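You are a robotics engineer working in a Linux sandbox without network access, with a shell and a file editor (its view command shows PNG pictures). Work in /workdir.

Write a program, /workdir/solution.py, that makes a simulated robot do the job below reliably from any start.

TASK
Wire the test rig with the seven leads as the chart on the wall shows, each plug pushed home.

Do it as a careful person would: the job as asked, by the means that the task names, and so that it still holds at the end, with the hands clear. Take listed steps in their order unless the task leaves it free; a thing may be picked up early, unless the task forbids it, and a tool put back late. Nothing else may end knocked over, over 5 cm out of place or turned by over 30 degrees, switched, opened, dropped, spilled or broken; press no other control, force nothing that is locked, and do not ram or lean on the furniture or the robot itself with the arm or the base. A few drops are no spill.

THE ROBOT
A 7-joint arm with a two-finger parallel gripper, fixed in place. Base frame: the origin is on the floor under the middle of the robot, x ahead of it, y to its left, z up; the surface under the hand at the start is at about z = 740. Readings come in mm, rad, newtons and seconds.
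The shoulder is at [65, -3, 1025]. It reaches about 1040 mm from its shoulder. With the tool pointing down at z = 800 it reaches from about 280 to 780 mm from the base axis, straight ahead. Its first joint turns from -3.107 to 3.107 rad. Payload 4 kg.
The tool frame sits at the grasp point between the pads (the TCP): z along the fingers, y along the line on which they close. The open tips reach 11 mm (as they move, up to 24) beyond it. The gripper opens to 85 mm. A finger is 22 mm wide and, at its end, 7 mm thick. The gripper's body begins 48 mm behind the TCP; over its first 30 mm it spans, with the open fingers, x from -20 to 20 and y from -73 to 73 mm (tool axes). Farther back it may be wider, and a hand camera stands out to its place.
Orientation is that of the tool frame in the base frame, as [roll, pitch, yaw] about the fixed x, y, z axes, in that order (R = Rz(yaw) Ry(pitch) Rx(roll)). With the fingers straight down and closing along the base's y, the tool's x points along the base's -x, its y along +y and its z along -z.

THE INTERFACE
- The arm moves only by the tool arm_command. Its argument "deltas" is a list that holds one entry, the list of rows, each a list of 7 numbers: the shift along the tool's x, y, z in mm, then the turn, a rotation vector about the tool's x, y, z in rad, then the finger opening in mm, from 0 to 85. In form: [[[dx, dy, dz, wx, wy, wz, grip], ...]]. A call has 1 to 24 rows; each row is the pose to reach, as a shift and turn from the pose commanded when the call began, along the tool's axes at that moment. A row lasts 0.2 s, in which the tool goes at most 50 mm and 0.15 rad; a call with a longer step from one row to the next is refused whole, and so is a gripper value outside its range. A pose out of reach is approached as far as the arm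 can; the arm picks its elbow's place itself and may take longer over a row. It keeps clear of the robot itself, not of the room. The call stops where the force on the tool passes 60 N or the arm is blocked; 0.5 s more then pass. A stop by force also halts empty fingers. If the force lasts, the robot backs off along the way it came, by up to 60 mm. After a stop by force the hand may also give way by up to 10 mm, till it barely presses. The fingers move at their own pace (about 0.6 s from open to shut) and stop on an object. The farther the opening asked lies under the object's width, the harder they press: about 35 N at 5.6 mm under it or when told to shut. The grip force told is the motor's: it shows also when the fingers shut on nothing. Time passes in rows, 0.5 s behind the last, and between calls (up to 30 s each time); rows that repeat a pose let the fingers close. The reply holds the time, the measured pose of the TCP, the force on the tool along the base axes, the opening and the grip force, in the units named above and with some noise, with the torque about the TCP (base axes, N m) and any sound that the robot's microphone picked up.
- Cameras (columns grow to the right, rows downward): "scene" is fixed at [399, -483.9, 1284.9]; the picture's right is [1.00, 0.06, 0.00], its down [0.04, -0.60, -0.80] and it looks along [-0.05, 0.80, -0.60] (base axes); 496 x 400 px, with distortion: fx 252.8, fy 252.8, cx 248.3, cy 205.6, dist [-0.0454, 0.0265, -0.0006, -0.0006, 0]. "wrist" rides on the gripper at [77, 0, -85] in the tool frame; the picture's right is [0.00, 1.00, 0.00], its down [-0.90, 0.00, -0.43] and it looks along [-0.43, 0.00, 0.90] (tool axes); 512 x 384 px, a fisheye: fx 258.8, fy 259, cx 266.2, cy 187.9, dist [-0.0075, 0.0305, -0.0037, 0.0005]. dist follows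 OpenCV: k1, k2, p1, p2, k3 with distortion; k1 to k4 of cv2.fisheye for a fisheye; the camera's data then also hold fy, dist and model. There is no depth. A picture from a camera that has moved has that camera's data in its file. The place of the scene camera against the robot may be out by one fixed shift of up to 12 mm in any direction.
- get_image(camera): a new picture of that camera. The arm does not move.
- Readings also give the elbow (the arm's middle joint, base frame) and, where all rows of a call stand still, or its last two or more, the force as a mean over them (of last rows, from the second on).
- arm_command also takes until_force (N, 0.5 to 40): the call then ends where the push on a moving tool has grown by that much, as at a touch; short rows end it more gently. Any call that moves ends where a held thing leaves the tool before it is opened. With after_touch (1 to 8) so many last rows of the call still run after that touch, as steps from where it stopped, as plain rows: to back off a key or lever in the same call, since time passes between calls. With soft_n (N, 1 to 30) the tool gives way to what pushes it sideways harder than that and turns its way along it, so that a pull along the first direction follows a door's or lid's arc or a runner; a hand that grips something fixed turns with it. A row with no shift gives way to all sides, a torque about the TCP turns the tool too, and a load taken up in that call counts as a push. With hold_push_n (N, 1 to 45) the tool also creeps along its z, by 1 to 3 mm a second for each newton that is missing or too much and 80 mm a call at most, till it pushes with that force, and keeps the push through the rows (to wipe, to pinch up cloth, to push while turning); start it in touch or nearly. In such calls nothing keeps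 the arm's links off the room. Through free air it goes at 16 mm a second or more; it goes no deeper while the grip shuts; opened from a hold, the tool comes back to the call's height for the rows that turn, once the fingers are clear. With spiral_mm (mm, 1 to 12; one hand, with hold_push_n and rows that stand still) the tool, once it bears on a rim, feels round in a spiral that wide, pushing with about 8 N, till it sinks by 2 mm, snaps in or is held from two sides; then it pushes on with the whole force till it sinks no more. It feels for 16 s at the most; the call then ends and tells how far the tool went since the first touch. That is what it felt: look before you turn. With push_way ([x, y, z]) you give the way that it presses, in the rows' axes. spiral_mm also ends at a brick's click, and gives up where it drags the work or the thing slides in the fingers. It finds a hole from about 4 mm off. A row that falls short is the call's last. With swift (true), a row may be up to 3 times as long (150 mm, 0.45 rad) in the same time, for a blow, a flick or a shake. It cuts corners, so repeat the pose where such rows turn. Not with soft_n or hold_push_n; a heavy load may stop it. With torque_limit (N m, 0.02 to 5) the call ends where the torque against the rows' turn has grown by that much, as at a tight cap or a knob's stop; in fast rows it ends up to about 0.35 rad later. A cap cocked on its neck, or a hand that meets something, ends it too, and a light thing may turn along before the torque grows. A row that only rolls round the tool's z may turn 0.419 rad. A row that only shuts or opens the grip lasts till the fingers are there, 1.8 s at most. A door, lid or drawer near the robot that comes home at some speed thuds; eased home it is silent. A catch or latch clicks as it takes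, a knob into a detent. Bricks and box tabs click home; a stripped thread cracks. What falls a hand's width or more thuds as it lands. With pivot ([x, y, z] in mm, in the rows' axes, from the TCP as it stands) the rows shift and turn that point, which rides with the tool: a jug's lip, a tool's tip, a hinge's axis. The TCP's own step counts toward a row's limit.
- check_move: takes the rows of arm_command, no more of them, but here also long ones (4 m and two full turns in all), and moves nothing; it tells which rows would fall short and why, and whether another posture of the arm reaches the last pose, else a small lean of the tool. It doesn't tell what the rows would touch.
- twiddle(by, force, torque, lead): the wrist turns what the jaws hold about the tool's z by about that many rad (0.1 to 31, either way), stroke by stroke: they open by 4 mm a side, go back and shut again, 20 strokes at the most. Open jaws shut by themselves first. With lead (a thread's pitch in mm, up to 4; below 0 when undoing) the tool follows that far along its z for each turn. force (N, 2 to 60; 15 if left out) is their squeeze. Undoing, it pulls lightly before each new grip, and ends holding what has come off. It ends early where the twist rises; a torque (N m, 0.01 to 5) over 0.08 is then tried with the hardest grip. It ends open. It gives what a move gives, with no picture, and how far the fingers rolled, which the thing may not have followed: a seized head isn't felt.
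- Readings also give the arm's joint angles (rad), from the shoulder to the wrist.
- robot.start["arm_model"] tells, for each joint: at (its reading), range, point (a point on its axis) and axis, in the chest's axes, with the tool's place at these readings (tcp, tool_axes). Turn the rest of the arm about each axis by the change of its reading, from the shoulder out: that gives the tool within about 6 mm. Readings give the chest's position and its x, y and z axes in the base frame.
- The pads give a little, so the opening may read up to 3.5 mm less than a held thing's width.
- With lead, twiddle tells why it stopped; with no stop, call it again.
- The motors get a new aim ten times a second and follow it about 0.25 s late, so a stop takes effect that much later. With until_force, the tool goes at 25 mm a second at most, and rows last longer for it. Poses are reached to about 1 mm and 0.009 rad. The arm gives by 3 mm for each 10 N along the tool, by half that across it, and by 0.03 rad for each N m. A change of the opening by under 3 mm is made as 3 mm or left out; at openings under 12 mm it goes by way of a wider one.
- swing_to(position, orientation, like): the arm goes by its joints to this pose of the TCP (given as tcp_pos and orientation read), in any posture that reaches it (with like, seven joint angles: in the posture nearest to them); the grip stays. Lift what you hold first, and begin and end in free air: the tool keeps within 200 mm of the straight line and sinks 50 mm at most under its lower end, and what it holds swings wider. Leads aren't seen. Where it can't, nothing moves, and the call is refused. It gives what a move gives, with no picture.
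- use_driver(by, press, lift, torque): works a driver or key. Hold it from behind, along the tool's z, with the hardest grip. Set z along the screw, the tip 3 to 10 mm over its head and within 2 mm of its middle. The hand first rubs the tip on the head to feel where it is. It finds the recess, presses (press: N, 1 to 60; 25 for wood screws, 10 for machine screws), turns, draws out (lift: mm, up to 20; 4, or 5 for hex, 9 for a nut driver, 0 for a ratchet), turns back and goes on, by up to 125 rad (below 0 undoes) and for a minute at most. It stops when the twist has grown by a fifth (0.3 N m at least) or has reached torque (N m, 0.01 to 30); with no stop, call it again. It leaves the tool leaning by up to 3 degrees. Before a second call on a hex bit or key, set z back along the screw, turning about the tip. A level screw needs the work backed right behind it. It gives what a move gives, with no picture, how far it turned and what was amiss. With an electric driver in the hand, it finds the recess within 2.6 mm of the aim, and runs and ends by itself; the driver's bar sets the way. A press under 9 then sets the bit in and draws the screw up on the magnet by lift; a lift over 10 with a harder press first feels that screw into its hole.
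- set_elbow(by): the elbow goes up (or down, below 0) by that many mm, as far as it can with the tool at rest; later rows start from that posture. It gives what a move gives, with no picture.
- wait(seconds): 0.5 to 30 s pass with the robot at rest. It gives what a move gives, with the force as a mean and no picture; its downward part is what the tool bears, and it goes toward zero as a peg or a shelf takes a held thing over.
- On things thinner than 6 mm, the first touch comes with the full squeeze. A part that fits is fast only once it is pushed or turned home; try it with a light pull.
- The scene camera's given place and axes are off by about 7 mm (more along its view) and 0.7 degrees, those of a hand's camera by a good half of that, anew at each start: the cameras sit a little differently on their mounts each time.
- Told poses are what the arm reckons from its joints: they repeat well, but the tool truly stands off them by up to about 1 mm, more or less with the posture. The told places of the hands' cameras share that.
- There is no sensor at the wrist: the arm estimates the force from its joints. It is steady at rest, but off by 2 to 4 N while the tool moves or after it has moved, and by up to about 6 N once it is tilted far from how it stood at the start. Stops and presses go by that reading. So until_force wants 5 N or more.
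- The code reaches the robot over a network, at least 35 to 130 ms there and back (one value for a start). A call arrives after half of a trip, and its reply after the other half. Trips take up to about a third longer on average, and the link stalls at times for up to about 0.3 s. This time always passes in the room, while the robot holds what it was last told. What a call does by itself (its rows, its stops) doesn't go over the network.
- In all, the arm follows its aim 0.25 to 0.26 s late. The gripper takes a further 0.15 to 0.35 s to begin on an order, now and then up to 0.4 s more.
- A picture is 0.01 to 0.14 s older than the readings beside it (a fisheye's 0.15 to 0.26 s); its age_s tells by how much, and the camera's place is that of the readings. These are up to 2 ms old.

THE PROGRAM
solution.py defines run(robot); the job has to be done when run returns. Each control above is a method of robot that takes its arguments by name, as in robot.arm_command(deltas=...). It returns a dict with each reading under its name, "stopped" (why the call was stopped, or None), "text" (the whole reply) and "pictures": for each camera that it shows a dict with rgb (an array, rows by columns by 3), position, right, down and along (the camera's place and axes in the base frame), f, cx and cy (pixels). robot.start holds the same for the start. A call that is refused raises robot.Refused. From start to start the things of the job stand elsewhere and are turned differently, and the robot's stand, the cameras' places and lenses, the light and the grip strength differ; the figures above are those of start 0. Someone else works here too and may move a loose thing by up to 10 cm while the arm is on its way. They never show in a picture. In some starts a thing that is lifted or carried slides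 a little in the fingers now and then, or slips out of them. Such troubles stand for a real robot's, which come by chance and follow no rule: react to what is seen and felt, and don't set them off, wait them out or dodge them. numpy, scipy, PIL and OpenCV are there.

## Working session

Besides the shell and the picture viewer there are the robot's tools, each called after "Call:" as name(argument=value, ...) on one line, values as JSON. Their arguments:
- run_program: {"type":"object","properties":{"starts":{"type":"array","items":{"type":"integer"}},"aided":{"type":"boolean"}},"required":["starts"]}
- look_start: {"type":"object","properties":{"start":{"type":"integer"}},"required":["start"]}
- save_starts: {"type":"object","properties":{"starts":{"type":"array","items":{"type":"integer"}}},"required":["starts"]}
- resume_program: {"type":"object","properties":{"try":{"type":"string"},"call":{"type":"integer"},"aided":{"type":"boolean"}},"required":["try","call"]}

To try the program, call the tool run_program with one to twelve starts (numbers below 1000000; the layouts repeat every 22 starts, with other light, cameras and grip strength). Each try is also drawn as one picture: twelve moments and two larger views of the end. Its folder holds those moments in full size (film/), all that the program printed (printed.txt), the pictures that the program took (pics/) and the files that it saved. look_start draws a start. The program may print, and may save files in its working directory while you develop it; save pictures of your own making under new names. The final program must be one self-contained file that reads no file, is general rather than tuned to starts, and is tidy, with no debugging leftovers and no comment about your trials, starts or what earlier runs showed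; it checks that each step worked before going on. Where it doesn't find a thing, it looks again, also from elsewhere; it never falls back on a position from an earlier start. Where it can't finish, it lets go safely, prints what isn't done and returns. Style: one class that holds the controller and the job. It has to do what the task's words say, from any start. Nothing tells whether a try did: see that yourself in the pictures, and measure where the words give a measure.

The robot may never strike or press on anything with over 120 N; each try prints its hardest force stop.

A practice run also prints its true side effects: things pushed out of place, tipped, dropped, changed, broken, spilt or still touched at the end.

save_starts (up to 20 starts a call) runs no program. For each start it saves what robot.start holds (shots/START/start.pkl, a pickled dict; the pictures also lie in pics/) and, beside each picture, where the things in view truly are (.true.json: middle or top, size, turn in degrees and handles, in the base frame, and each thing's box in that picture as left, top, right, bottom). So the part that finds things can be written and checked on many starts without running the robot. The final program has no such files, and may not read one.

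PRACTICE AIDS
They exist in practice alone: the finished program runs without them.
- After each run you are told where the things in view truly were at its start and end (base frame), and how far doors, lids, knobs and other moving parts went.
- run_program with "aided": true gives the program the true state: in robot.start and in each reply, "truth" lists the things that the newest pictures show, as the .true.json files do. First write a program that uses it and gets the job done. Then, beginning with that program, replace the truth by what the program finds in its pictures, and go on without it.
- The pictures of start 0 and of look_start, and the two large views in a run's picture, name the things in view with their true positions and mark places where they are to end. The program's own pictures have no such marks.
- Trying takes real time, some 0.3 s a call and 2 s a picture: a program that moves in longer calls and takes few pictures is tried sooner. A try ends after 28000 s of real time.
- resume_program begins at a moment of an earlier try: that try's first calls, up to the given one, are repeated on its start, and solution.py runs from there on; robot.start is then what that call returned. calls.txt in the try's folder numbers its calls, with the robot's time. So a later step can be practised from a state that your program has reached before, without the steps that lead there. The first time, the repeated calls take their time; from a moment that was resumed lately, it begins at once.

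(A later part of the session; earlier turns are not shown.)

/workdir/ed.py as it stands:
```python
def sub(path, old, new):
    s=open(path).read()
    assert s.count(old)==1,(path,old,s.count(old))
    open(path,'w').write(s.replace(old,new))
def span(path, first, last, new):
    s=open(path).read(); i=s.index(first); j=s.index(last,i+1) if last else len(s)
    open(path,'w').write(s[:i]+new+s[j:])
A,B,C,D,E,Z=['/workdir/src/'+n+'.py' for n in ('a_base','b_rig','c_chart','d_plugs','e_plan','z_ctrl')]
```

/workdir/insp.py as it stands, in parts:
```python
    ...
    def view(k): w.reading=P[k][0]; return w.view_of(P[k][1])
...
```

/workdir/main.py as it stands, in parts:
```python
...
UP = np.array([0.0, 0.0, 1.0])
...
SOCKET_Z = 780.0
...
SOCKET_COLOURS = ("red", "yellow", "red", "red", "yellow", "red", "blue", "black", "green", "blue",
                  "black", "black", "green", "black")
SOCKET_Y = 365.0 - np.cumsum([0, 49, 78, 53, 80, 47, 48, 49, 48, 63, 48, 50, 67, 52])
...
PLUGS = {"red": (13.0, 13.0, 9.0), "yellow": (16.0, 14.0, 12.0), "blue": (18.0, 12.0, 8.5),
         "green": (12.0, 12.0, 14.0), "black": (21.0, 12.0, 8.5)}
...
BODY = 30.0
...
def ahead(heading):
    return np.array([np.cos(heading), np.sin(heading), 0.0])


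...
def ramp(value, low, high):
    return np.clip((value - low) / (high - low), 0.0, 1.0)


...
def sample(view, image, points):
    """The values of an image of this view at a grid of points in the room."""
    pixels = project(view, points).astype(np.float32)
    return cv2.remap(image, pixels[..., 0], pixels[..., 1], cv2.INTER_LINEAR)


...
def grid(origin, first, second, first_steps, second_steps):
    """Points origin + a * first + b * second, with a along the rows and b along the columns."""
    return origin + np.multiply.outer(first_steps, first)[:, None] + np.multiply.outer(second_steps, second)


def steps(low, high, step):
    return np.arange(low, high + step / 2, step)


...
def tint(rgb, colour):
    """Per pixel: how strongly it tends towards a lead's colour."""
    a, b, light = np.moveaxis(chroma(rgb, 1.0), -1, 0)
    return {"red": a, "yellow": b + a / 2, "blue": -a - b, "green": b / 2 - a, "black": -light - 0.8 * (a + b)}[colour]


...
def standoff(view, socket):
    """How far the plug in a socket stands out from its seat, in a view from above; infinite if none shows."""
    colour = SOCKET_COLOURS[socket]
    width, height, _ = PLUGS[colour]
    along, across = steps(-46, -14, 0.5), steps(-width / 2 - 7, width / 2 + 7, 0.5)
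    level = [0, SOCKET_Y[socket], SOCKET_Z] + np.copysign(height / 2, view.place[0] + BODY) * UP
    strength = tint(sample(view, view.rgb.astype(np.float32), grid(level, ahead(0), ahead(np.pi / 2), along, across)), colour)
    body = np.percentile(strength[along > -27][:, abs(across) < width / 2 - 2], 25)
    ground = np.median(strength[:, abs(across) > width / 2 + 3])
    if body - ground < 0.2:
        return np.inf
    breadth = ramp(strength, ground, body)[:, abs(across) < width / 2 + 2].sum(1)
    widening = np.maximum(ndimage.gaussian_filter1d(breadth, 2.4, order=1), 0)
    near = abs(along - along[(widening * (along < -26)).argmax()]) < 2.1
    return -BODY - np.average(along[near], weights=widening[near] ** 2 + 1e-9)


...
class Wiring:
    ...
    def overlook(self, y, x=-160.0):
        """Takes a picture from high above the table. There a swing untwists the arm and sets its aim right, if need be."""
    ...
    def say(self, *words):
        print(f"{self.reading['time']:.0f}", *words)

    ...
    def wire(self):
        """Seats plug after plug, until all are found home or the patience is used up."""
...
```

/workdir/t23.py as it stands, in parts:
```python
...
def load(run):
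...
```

View /workdir/v/a.png

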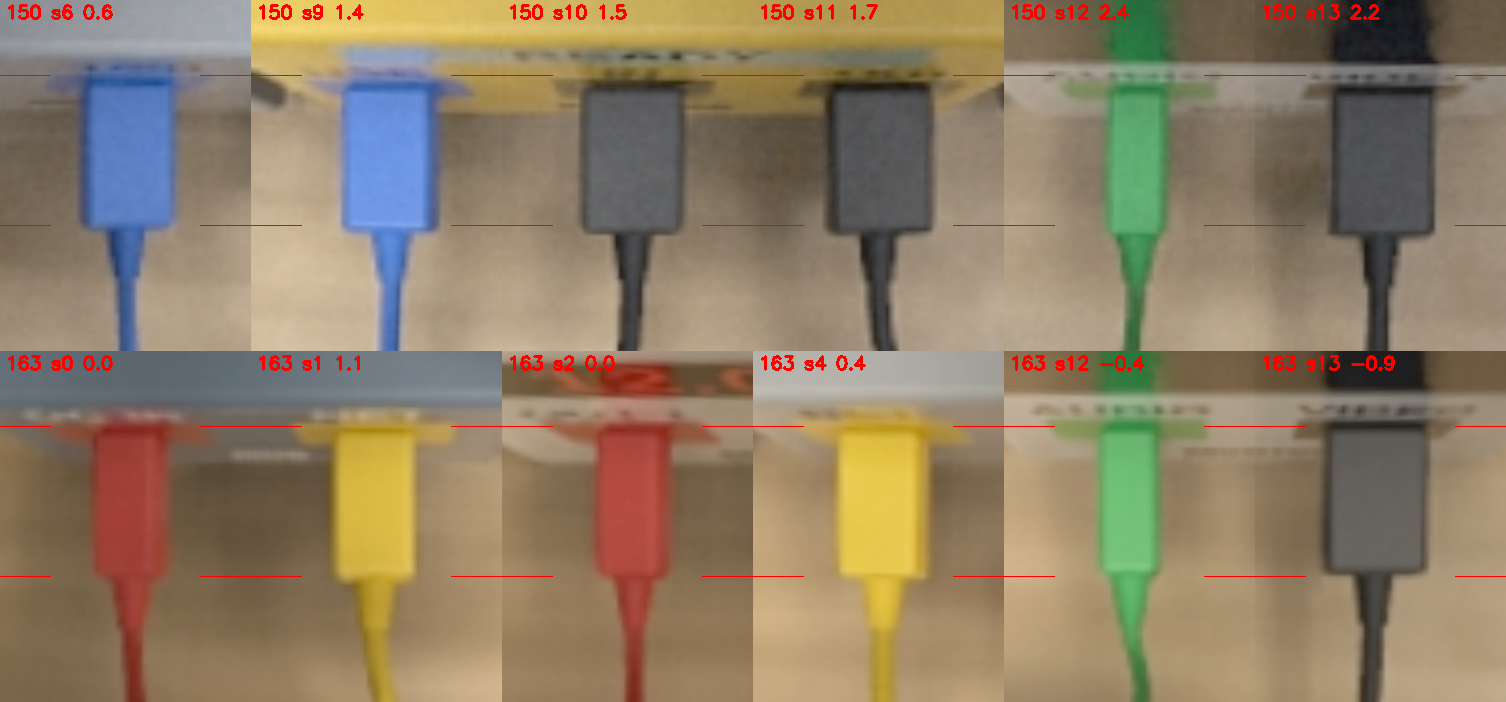

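```bash
cd /workdir && cat > t2.py <<'E'
import pickle,sys
from main import *
def standoff2(view, socket, front):
    colour = SOCKET_COLOURS[socket]
    width, height, _ = PLUGS[colour]
    along, across = steps(-46, -14, 0.5), steps(-width / 2 - 7, width / 2 + 7, 0.5)
    level = [0, SOCKET_Y[socket], SOCKET_Z] + np.copysign(height / 2, view.place[0] + BODY) * UP
    strength = tint(sample(view, view.rgb.astype(np.float32), grid(level, ahead(0), ahead(np.pi / 2), along, across)), colour)
    body = np.percentile(strength[along > -27][:, abs(across) < width / 2 - 2], 25)
    ground = np.median(strength[:, abs(across) > width / 2 + 3])
    if body - ground < 0.2:
        return np.inf,0
    share = ramp(strength, ground, body)
    breadth = share[:, abs(across) < width / 2 + 2].sum(1)
    widening = np.maximum(ndimage.gaussian_filter1d(breadth, 2.4, order=1), 0)
    near = abs(along - along[(widening * (along < -26)).argmax()]) < 2.1
    rows=(along > -27.5)&(along<=front)
    core = ramp(share[rows], 0.5, 0.9) + 1e-9
    skew = np.polyfit(along[rows], core @ across / core.sum(1), 1)[0]
    return -BODY - np.average(along[near], weights=widening[near] ** 2 + 1e-9), skew
R=pickle.load(open('insp.pkl','rb'))
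for front in (-14,-17):
  S=[];O=[]
  for run,V in R:
    vs=[min(V,key=lambda v:abs(v.place[1]-SOCKET_Y[s])) for s in range(14)]
    r=np.array([standoff2(v,s,front) for s,v in enumerate(vs)])
    S.append(np.degrees(r[:,1]))
    f=[(s,round(r[s,0]-np.median(r[:,0]),1),round(S[-1][s],1)) for s in range(14) if abs(S[-1][s])>2.5]
    if f: print(run,[tuple(map(float,x)) for x in f])
  S=np.array(S); print(np.median(S,0).round(1)); print((1.48*np.median(abs(S-np.median(S,0)),0)).round(1))
E
python3 t2.py
```

```text
023_start122 [(11.0, -0.2, 14.5), (13.0, -0.0, 5.5)]
023_start123 [(7.0, -0.6, -6.3), (10.0, 0.8, -8.7), (11.0, 0.4, 15.7)]
023_start124 [(7.0, -0.2, -5.9), (10.0, 0.9, -9.1)]
023_start125 [(11.0, 1.8, 8.1), (13.0, -0.3, 4.5)]
023_start126 [(11.0, -0.3, 7.5)]
023_start127 [(10.0, 0.2, -2.6), (11.0, -0.1, 8.2)]
023_start128 [(10.0, 0.0, -6.9), (11.0, -0.0, 13.2)]
023_start129 [(11.0, -0.0, 6.8)]
023_start130 [(7.0, -0.2, -3.8), (10.0, 0.2, -4.1), (11.0, 0.4, 4.1)]
023_start131 [(9.0, 1.1, 4.5), (11.0, 0.1, 17.9)]
023_start132 [(11.0, 0.1, 12.9), (13.0, -0.2, 3.3)]
023_start138 [(11.0, -0.0, 12.6)]
025_start133 [(10.0, -0.0, -4.2), (11.0, -0.2, 10.5)]
025_start134 [(11.0, 0.2, 11.2), (13.0, 0.2, -4.6)]
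025_start135 [(10.0, 0.8, -7.3), (11.0, 0.4, 10.1)]
025_start136 [(11.0, -0.1, 3.8)]
025_start137 [(7.0, -0.0, -8.2), (10.0, 0.2, -10.7), (11.0, -0.1, 7.5)]
025_start139 [(11.0, 0.1, 14.8), (13.0, -0.9, 10.7)]
025_start140 [(11.0, 0.2, 14.6), (13.0, -0.1, 5.4)]
025_start141 [(11.0, -0.3, 14.2), (13.0, -0.3, 5.4)]
025_start142 [(7.0, 0.2, -5.6), (10.0, 0.5, -10.1), (11.0, 0.0, 3.5), (13.0, 0.5, -4.9)]
025_start143 [(11.0, 0.2, 8.8), (13.0, -0.4, -3.2)]
025_start147 [(10.0, 0.6, -6.0)]
025_start154 [(7.0, -0.0, -8.6), (10.0, 0.6, -13.4), (11.0, 0.5, 7.2)]
026_start144 [(11.0, -0.0, 9.7)]
026_start145 [(11.0, 0.4, 16.8), (13.0, -0.0, 6.6)]
026_start146 [(7.0, -0.6, -5.9), (10.0, 0.5, -7.6), (11.0, 0.1, 4.0)]
026_start148 [(7.0, -0.1, -11.7), (10.0, 0.6, -7.4)]
026_start149 [(7.0, -0.0, -11.5), (10.0, 0.3, -9.3), (11.0, 0.2, 4.5)]
026_start150 [(7.0, -0.0, -2.6), (10.0, 1.0, -2.8), (11.0, 1.1, 15.2)]
026_start151 [(11.0, 0.4, 14.1), (13.0, 0.3, 3.7)]
026_start152 [(11.0, -0.2, 9.8)]
026_start160 [(11.0, 0.4, 14.7)]
032_start155 [(7.0, -0.4, -7.7), (10.0, 0.3, -8.7), (11.0, 0.1, 2.6)]
032_start156 [(10.0, 0.0, -3.5), (11.0, 0.0, 6.2)]
032_start157 [(7.0, -0.2, -4.0), (10.0, 0.7, -7.7), (11.0, 0.1, 5.7)]
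032_start158 [(10.0, 0.5, -2.9), (11.0, 0.5, 10.8), (13.0, -0.5, 3.1)]
032_start159 [(11.0, 0.2, 12.2)]
032_start161 [(7.0, 0.0, -5.9), (11.0, 0.0, 4.6)]
032_start162 [(11.0, 0.2, 13.2), (13.0, -0.4, 10.6)]
032_start163 [(11.0, -0.4, 6.7)]
032_start164 [(11.0, -0.2, 13.0), (13.0, -0.4, 5.3)]
032_start165 [(10.0, 0.4, -5.7)]
032_start171 [(11.0, -0.2, 22.4), (13.0, 0.2, 8.8)]
032_start175 [(9.0, 0.8, 4.6), (10.0, 0.0, -3.8), (11.0, 0.0, 16.2), (13.0, -0.0, 5.9)]
[ 0.2  1.1  0.1  0.4 -0.1 -0.3 -0.3 -1.  -0.1 -0.4 -2.4  9.8 -0.2 -0.1]
[0.7 0.4 0.5 0.5 0.7 0.4 0.4 1.5 0.4 0.9 2.  6.4 0.6 2.5]
023_start122 [(11.0, -0.2, 19.7), (13.0, -0.0, 10.9)]
023_start123 [(7.0, -0.6, -4.7), (10.0, 0.8, -5.4), (11.0, 0.4, 21.4), (13.0, -0.5, 7.1)]
023_start124 [(7.0, -0.2, -6.1), (10.0, 0.9, -6.1)]
023_start125 [(11.0, 1.8, 11.3), (13.0, -0.3, 7.3)]
023_start126 [(11.0, -0.3, 7.2)]
023_start127 [(11.0, -0.1, 10.0)]
023_start128 [(10.0, 0.0, -4.2), (11.0, -0.0, 17.0)]
023_start129 [(11.0, -0.0, 5.1)]
023_start130 [(7.0, -0.2, -3.7), (11.0, 0.4, 8.2)]
023_start131 [(9.0, 1.1, 4.7), (11.0, 0.1, 22.5), (13.0, -0.3, 7.0)]
023_start132 [(11.0, 0.1, 12.7), (13.0, -0.2, 4.9)]
023_start138 [(11.0, -0.0, 13.6), (13.0, -0.3, 5.8)]
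025_start133 [(10.0, -0.0, -2.6), (11.0, -0.2, 14.8)]
025_start134 [(11.0, 0.2, 11.6), (13.0, 0.2, 3.7)]
025_start135 [(10.0, 0.8, -4.1), (11.0, 0.4, 13.0)]
025_start136 [(11.0, -0.1, 5.8)]
025_start137 [(7.0, -0.0, -9.6), (10.0, 0.2, -6.5), (11.0, -0.1, 10.9)]
025_start139 [(10.0, 0.0, -2.6), (11.0, 0.1, 22.1), (13.0, -0.9, 16.5)]
025_start140 [(11.0, 0.2, 19.4), (13.0, -0.1, 9.1)]
025_start141 [(11.0, -0.3, 14.3), (13.0, -0.3, 6.7)]
025_start142 [(0.0, -1.6, 2.7), (7.0, 0.2, -6.1), (10.0, 0.5, -10.5), (11.0, 0.0, 5.7), (13.0, 0.5, -5.1)]
025_start143 [(11.0, 0.2, 10.9)]
025_start147 [(10.0, 0.6, -3.4)]
025_start154 [(1.0, -0.4, 3.3), (7.0, -0.0, -10.4), (10.0, 0.6, -11.7), (11.0, 0.5, 8.8)]
026_start144 [(11.0, -0.0, 10.0)]
026_start145 [(11.0, 0.4, 22.6), (13.0, -0.0, 11.7)]
026_start146 [(7.0, -0.6, -5.9), (10.0, 0.5, -5.8), (11.0, 0.1, 6.0)]
026_start148 [(7.0, -0.1, -14.2), (10.0, 0.6, -4.6)]
026_start149 [(7.0, -0.0, -13.2), (10.0, 0.3, -7.4), (11.0, 0.2, 10.5)]
026_start150 [(7.0, -0.0, -4.0), (11.0, 1.1, 18.7)]
026_start151 [(0.0, -0.7, 2.7), (11.0, 0.4, 17.3), (13.0, 0.3, 13.1)]
026_start152 [(11.0, -0.2, 11.1)]
026_start160 [(11.0, 0.4, 18.4), (13.0, 0.1, 4.8)]
032_start155 [(7.0, -0.4, -9.0), (10.0, 0.3, -7.7), (11.0, 0.1, 6.9)]
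032_start156 [(11.0, 0.0, 6.6)]
032_start157 [(7.0, -0.2, -5.1), (10.0, 0.7, -5.5), (11.0, 0.1, 8.7)]
032_start158 [(11.0, 0.5, 16.0), (13.0, -0.5, 4.1)]
032_start159 [(11.0, 0.2, 12.6), (13.0, 0.1, 7.7)]
032_start161 [(7.0, 0.0, -5.2), (11.0, 0.0, 3.2), (13.0, 0.2, 6.0)]
032_start162 [(11.0, 0.2, 15.8), (13.0, -0.4, 15.1)]
032_start163 [(11.0, -0.4, 6.6)]
032_start164 [(1.0, 0.5, 3.0), (2.0, 0.1, -3.0), (11.0, -0.2, 13.4), (13.0, -0.4, 7.9)]
032_start165 [(7.0, -0.4, -2.5), (11.0, 0.4, 2.7)]
032_start171 [(11.0, -0.2, 26.0), (13.0, 0.2, 14.3)]
032_start175 [(9.0, 0.8, 4.4), (11.0, 0.0, 21.6), (13.0, -0.0, 9.9)]
[ 0.3  1.2  0.4  0.4 -0.  -0.4 -0.3 -1.1 -0.1 -0.3 -1.6 11.3 -0.1  1.7]
[1.1 0.7 0.7 0.5 0.7 0.6 0.4 2.  0.4 1.  1.  6.9 0.7 4.2]
```

```bash
cd /workdir && python3 - <<'E'
s=open('t2.py').read()
a=s.index("    rows=(along"); b=s.index("    return -BODY - np.average")
s=s[:a]+'''    lengthwise, crosswise = (ndimage.gaussian_filter(strength, 1.5, order=order)[along > front] for order in ((1, 0), (0, 1)))
    skew = -np.sum(lengthwise * crosswise**3) / np.sum(crosswise ** 4)
'''+s[b:]
s=s.replace("for front in (-14,-17)","for front in (-26,-24)").replace("steps(-46, -14, 0.5)","steps(-46, -10, 0.5)")
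open('t2.py','w').write(s)
E
python3 t2.py
```

```text
023_start123 [(10.0, 0.8, -2.9)]
023_start124 [(10.0, 0.9, -5.0)]
023_start125 [(11.0, 1.8, 3.6)]
023_start128 [(10.0, 0.0, -3.2)]
023_start131 [(9.0, 1.1, 3.8)]
025_start139 [(10.0, 0.0, -2.7)]
032_start175 [(9.0, 0.8, 4.5)]
[ 0.3  1.1  0.1  0.4 -0.4 -0.3  0.1  0.5 -0.1 -0.3 -0.9  0.2 -0.4 -1.1]
[0.5 0.3 0.4 0.4 0.6 0.4 0.3 0.9 0.3 0.6 0.6 0.7 0.4 0.7]
023_start123 [(10.0, 0.8, -2.7)]
023_start124 [(10.0, 0.9, -4.9)]
023_start128 [(10.0, 0.0, -3.1)]
023_start131 [(9.0, 1.1, 3.6)]
025_start139 [(10.0, 0.0, -3.1)]
026_start149 [(2.0, 0.1, -2.5)]
032_start171 [(13.0, 0.1, -2.6)]
032_start175 [(9.0, 0.8, 4.6)]
[ 0.2  1.1 -0.   0.3 -0.4 -0.2  0.2  0.6 -0.1 -0.3 -1.  -0.  -0.3 -1.1]
[0.6 0.3 0.5 0.4 0.6 0.5 0.4 0.8 0.3 0.7 0.8 0.7 0.4 0.7]
```

```bash
cd /workdir && cat > e1.py <<'E'
from ed import *
sub(D,'''"""How far the plug in a socket stands out from its seat, in a view from above; infinite if none shows."""''','''"""How far the plug in a socket stands out from its seat at its worse corner, seen from above; infinite if none shows."""''')
sub(D,'steps(-46, -14, 0.5), steps(-width','steps(-46, -10, 0.5), steps(-width')
sub(D,'''    return -BODY - np.average(along[near], weights=widening[near] ** 2 + 1e-9)
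''','''    lengthwise, crosswise = (ndimage.gaussian_filter(strength, 1.5, order=order)[along > -26] for order in ((1, 0), (0, 1)))
    skew = min(abs(np.sum(lengthwise * crosswise ** 3)) / np.sum(crosswise ** 4), 0.1)
    return skew * width / 2 - BODY - np.average(along[near], weights=widening[near] ** 2 + 1e-9)
''')
E
python3 e1.py && python3 build.py >/dev/null && cat > t4.py <<'E'
import pickle,main,final_v9,numpy as np
R=pickle.load(open('insp.pkl','rb')); n=[0,0]
for run,V in R:
    vs=[min(V,key=lambda v:abs(v.place[1]-main.SOCKET_Y[s])) for s in range(14)]
    o=[np.array([m.standoff(v,s) for s,v in enumerate(vs)]) for m in (final_v9,main)]
    o=[a-np.clip(np.median([0,*a]),-.8,.8) for a in o]
    f=[(s,float(o[0][s].round(1)),float(o[1][s].round(1))) for s in range(14) if max(o[0][s],o[1][s])>0.8]
    n=[n[k]+(o[k]>0.8).sum() for k in (0,1)]
    if f: print(run,f)
print(n)
E
python3 t4.py; tail -22 runs/032_start175/calls.txt | tr '\n' ';'
```

```text
023_start123 [(9, 0.7, 0.9), (10, 0.8, 1.2)]
023_start124 [(1, 0.9, 1.1), (10, 0.9, 1.7)]
023_start125 [(11, 1.7, 2.3)]
023_start127 [(1, 0.6, 0.9)]
023_start128 [(3, 1.0, 1.0)]
023_start131 [(4, 0.9, 1.0), (9, 1.1, 1.7)]
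025_start133 [(1, 0.8, 0.9), (6, 0.8, 0.9)]
025_start135 [(10, 0.9, 0.9)]
025_start147 [(4, 0.6, 0.9)]
025_start154 [(13, 0.6, 0.8)]
026_start149 [(1, 0.9, 0.9), (4, 0.9, 0.8)]
026_start150 [(9, 0.8, 0.9), (10, 1.0, 1.2), (11, 1.1, 1.2), (12, 1.9, 1.9), (13, 1.7, 1.8)]
026_start152 [(1, 0.8, 0.9)]
032_start161 [(10, 0.5, 0.9)]
032_start163 [(1, 1.1, 1.2)]
032_start175 [(9, 0.8, 1.4)]
[np.int64(17), np.int64(25)]
346 716.3 s arm_command;347 718.0 s arm_command;348 721.6 s arm_command;349 721.7 s get_image;350 727.9 s arm_command;351 730.0 s arm_command;352 730.1 s get_image;353 731.6 s arm_command;354 731.7 s get_image;355 733.2 s arm_command;356 733.3 s get_image;357 734.9 s arm_command;358 734.9 s get_image;359 736.5 s arm_command;360 736.5 s get_image;361 738.1 s arm_command;362 738.1 s get_image;363 739.9 s arm_command;364 743.4 s arm_command;365 743.5 s get_image;366 747.1 s arm_command;367 747.9 s arm_command;
```

Call:
save_starts(starts=[175])

```text
shots/175: start.pkl, pics/000_scene.true.json, pics/000_wrist.true.json
```

```bash
cd /workdir && python3 refit.py runs/032_start175 175 "list(range(14))" 22 350 && cat > a1.txt <<'E'
w.overlook(-270)
w.wire()
print('seated', sorted(w.seated))
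E
python3 build.py resume runs/032_start175 350 act a1.txt
```

```text
[1 4 5 6 4 6 3 5 1 4 6 5 4 3] 0.15123326033234719 [422.94716563 475.80780375   0.        ]
[0, 1, 2, 3, 4, 5, 6, 7, 8, 9, 10, 11, 12, 13]
```

Call:
resume_program(try="032_start175", call=350)

```text
start 175: the program ran to its end; ended at 794 s after 42 calls; force stops 0; side effects: none; picture: runs/034_start175/film.png
truly, at the start (base frame, mm): red power lead middle [-37.0, 569.0, 743.0]; red power plug middle [58.0, 636.0, 746.0], turned -67.0 degrees; red power plug middle [77.0, 592.0, 746.0], turned -67.0 degrees; yellow network lead middle [81.0, 511.0, 743.0]; yellow network plug middle [186.0, 563.0, 747.0], turned -75.0 degrees; yellow network plug middle [198.0, 517.0, 747.0], turned -75.0 degrees; red power lead middle [202.0, 415.0, 743.0]; red power plug middle [281.0, 499.0, 746.0], turned -55.0 degrees; red power plug middle [309.0, 460.0, 746.0], turned -55.0 degrees; blue usb lead middle [313.0, 343.0, 743.0]; blue usb plug middle [360.0, 448.0, 746.0], turned -36.0 degrees; blue usb plug middle [399.0, 420.0, 746.0], turned -36.0 degrees; black video lead middle [423.0, 253.0, 744.0]; black video plug middle [432.0, 368.0, 746.0], turned -16.0 degrees; black video plug middle [478.0, 354.0, 746.0], turned -16.0 degrees; green audio lead middle [402.0, 136.0, 742.0]
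truly, at the end (base frame, mm): red power lead middle [121.0, 601.0, 762.0]; red power plug middle [154.0, 722.0, 780.0], turned -45.0 degrees; red power plug middle [244.0, 633.0, 780.0], turned -45.0 degrees; yellow network lead middle [194.0, 543.0, 763.0]; yellow network plug middle [190.0, 689.0, 780.0], turned -45.0 degrees; yellow network plug middle [339.0, 540.0, 780.0], turned -45.0 degrees; red power lead middle [249.0, 474.0, 760.0]; red power plug middle [281.0, 595.0, 780.0], turned -45.0 degrees; red power plug middle [371.0, 505.0, 780.0], turned -45.0 degrees; blue usb lead middle [406.0, 329.0, 766.0]; blue usb plug middle [405.0, 471.0, 780.0], turned -45.0 degrees; blue usb plug middle [518.0, 358.0, 780.0], turned -45.0 degrees; black video lead middle [419.0, 308.0, 763.0]; black video plug middle [439.0, 436.0, 781.0], turned -44.0 degrees; black video plug middle [552.0, 324.0, 780.0], turned -46.0 degrees; green audio lead middle [486.0, 253.0, 768.0]
seated [0, 1, 2, 3, 4, 5, 6, 7, 8, 9, 10, 11, 12, 13]
```

```bash
cd /workdir && d=$(ls -d runs/*_start175 | tail -1); echo $d; cut -c1-200 $d/say.txt; python3 build.py final
```

```text
runs/034_start175
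750 outs 0.2 0:-0.5 1:0.5 2:-0.1 3:0.0 4:0.5 5:0.3 6:0.3 7:-0.7 8:-0.7 9:1.1 10:-0.1 11:0.0 12:-0.1 13:0.4
750 press 9 1.1
761 halted [ -22. -150.  807.] stopped in row 1: the force on the tool changed by as much as was asked; the commanded pose now lies on the row's line, as far along as the tool got []
783 outs 0.0 0:0.0 1:0.6 2:-0.1 3:-0.4 4:0.3 5:-0.4 6:-0.1 7:0.1 8:0.0 9:0.1 10:0.3 11:0.4 12:-0.4 13:-0.1
seated [0, 1, 2, 3, 4, 5, 6, 7, 8, 9, 10, 11, 12, 13]
```

```bash
cd /workdir && python3 lint.py; grep -c "say(\|DEV\|pickle" solution.py; cp solution.py final_v10.py; rm -rf src_v10; cp -r src src_v10; diff final_v9.py final_v10.py
```

```text
1332 42                 print(f"Setback: {error}")
1343 38             print(f"Stopped: {error}")
1345 102         print(f"Not plugged in: {', '.join(undone)}" if undone else "All seven leads are plugged in.")
2
605c605
<     """How far the plug in a socket stands out from its seat, in a view from above; infinite if none shows."""
---
>     """How far the plug in a socket stands out from its seat at its worse corner, seen from above; infinite if none shows."""
608c608
<     along, across = steps(-46, -14, 0.5), steps(-width / 2 - 7, width / 2 + 7, 0.5)
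---
>     along, across = steps(-46, -10, 0.5), steps(-width / 2 - 7, width / 2 + 7, 0.5)
618c618,620
<     return -BODY - np.average(along[near], weights=widening[near] ** 2 + 1e-9)
---
>     lengthwise, crosswise = (ndimage.gaussian_filter(strength, 1.5, order=order)[along > -26] for order in ((1, 0), (0, 1)))
>     skew = min(abs(np.sum(lengthwise * crosswise ** 3)) / np.sum(crosswise ** 4), 0.1)
>     return skew * width / 2 - BODY - np.average(along[near], weights=widening[near] ** 2 + 1e-9)
```

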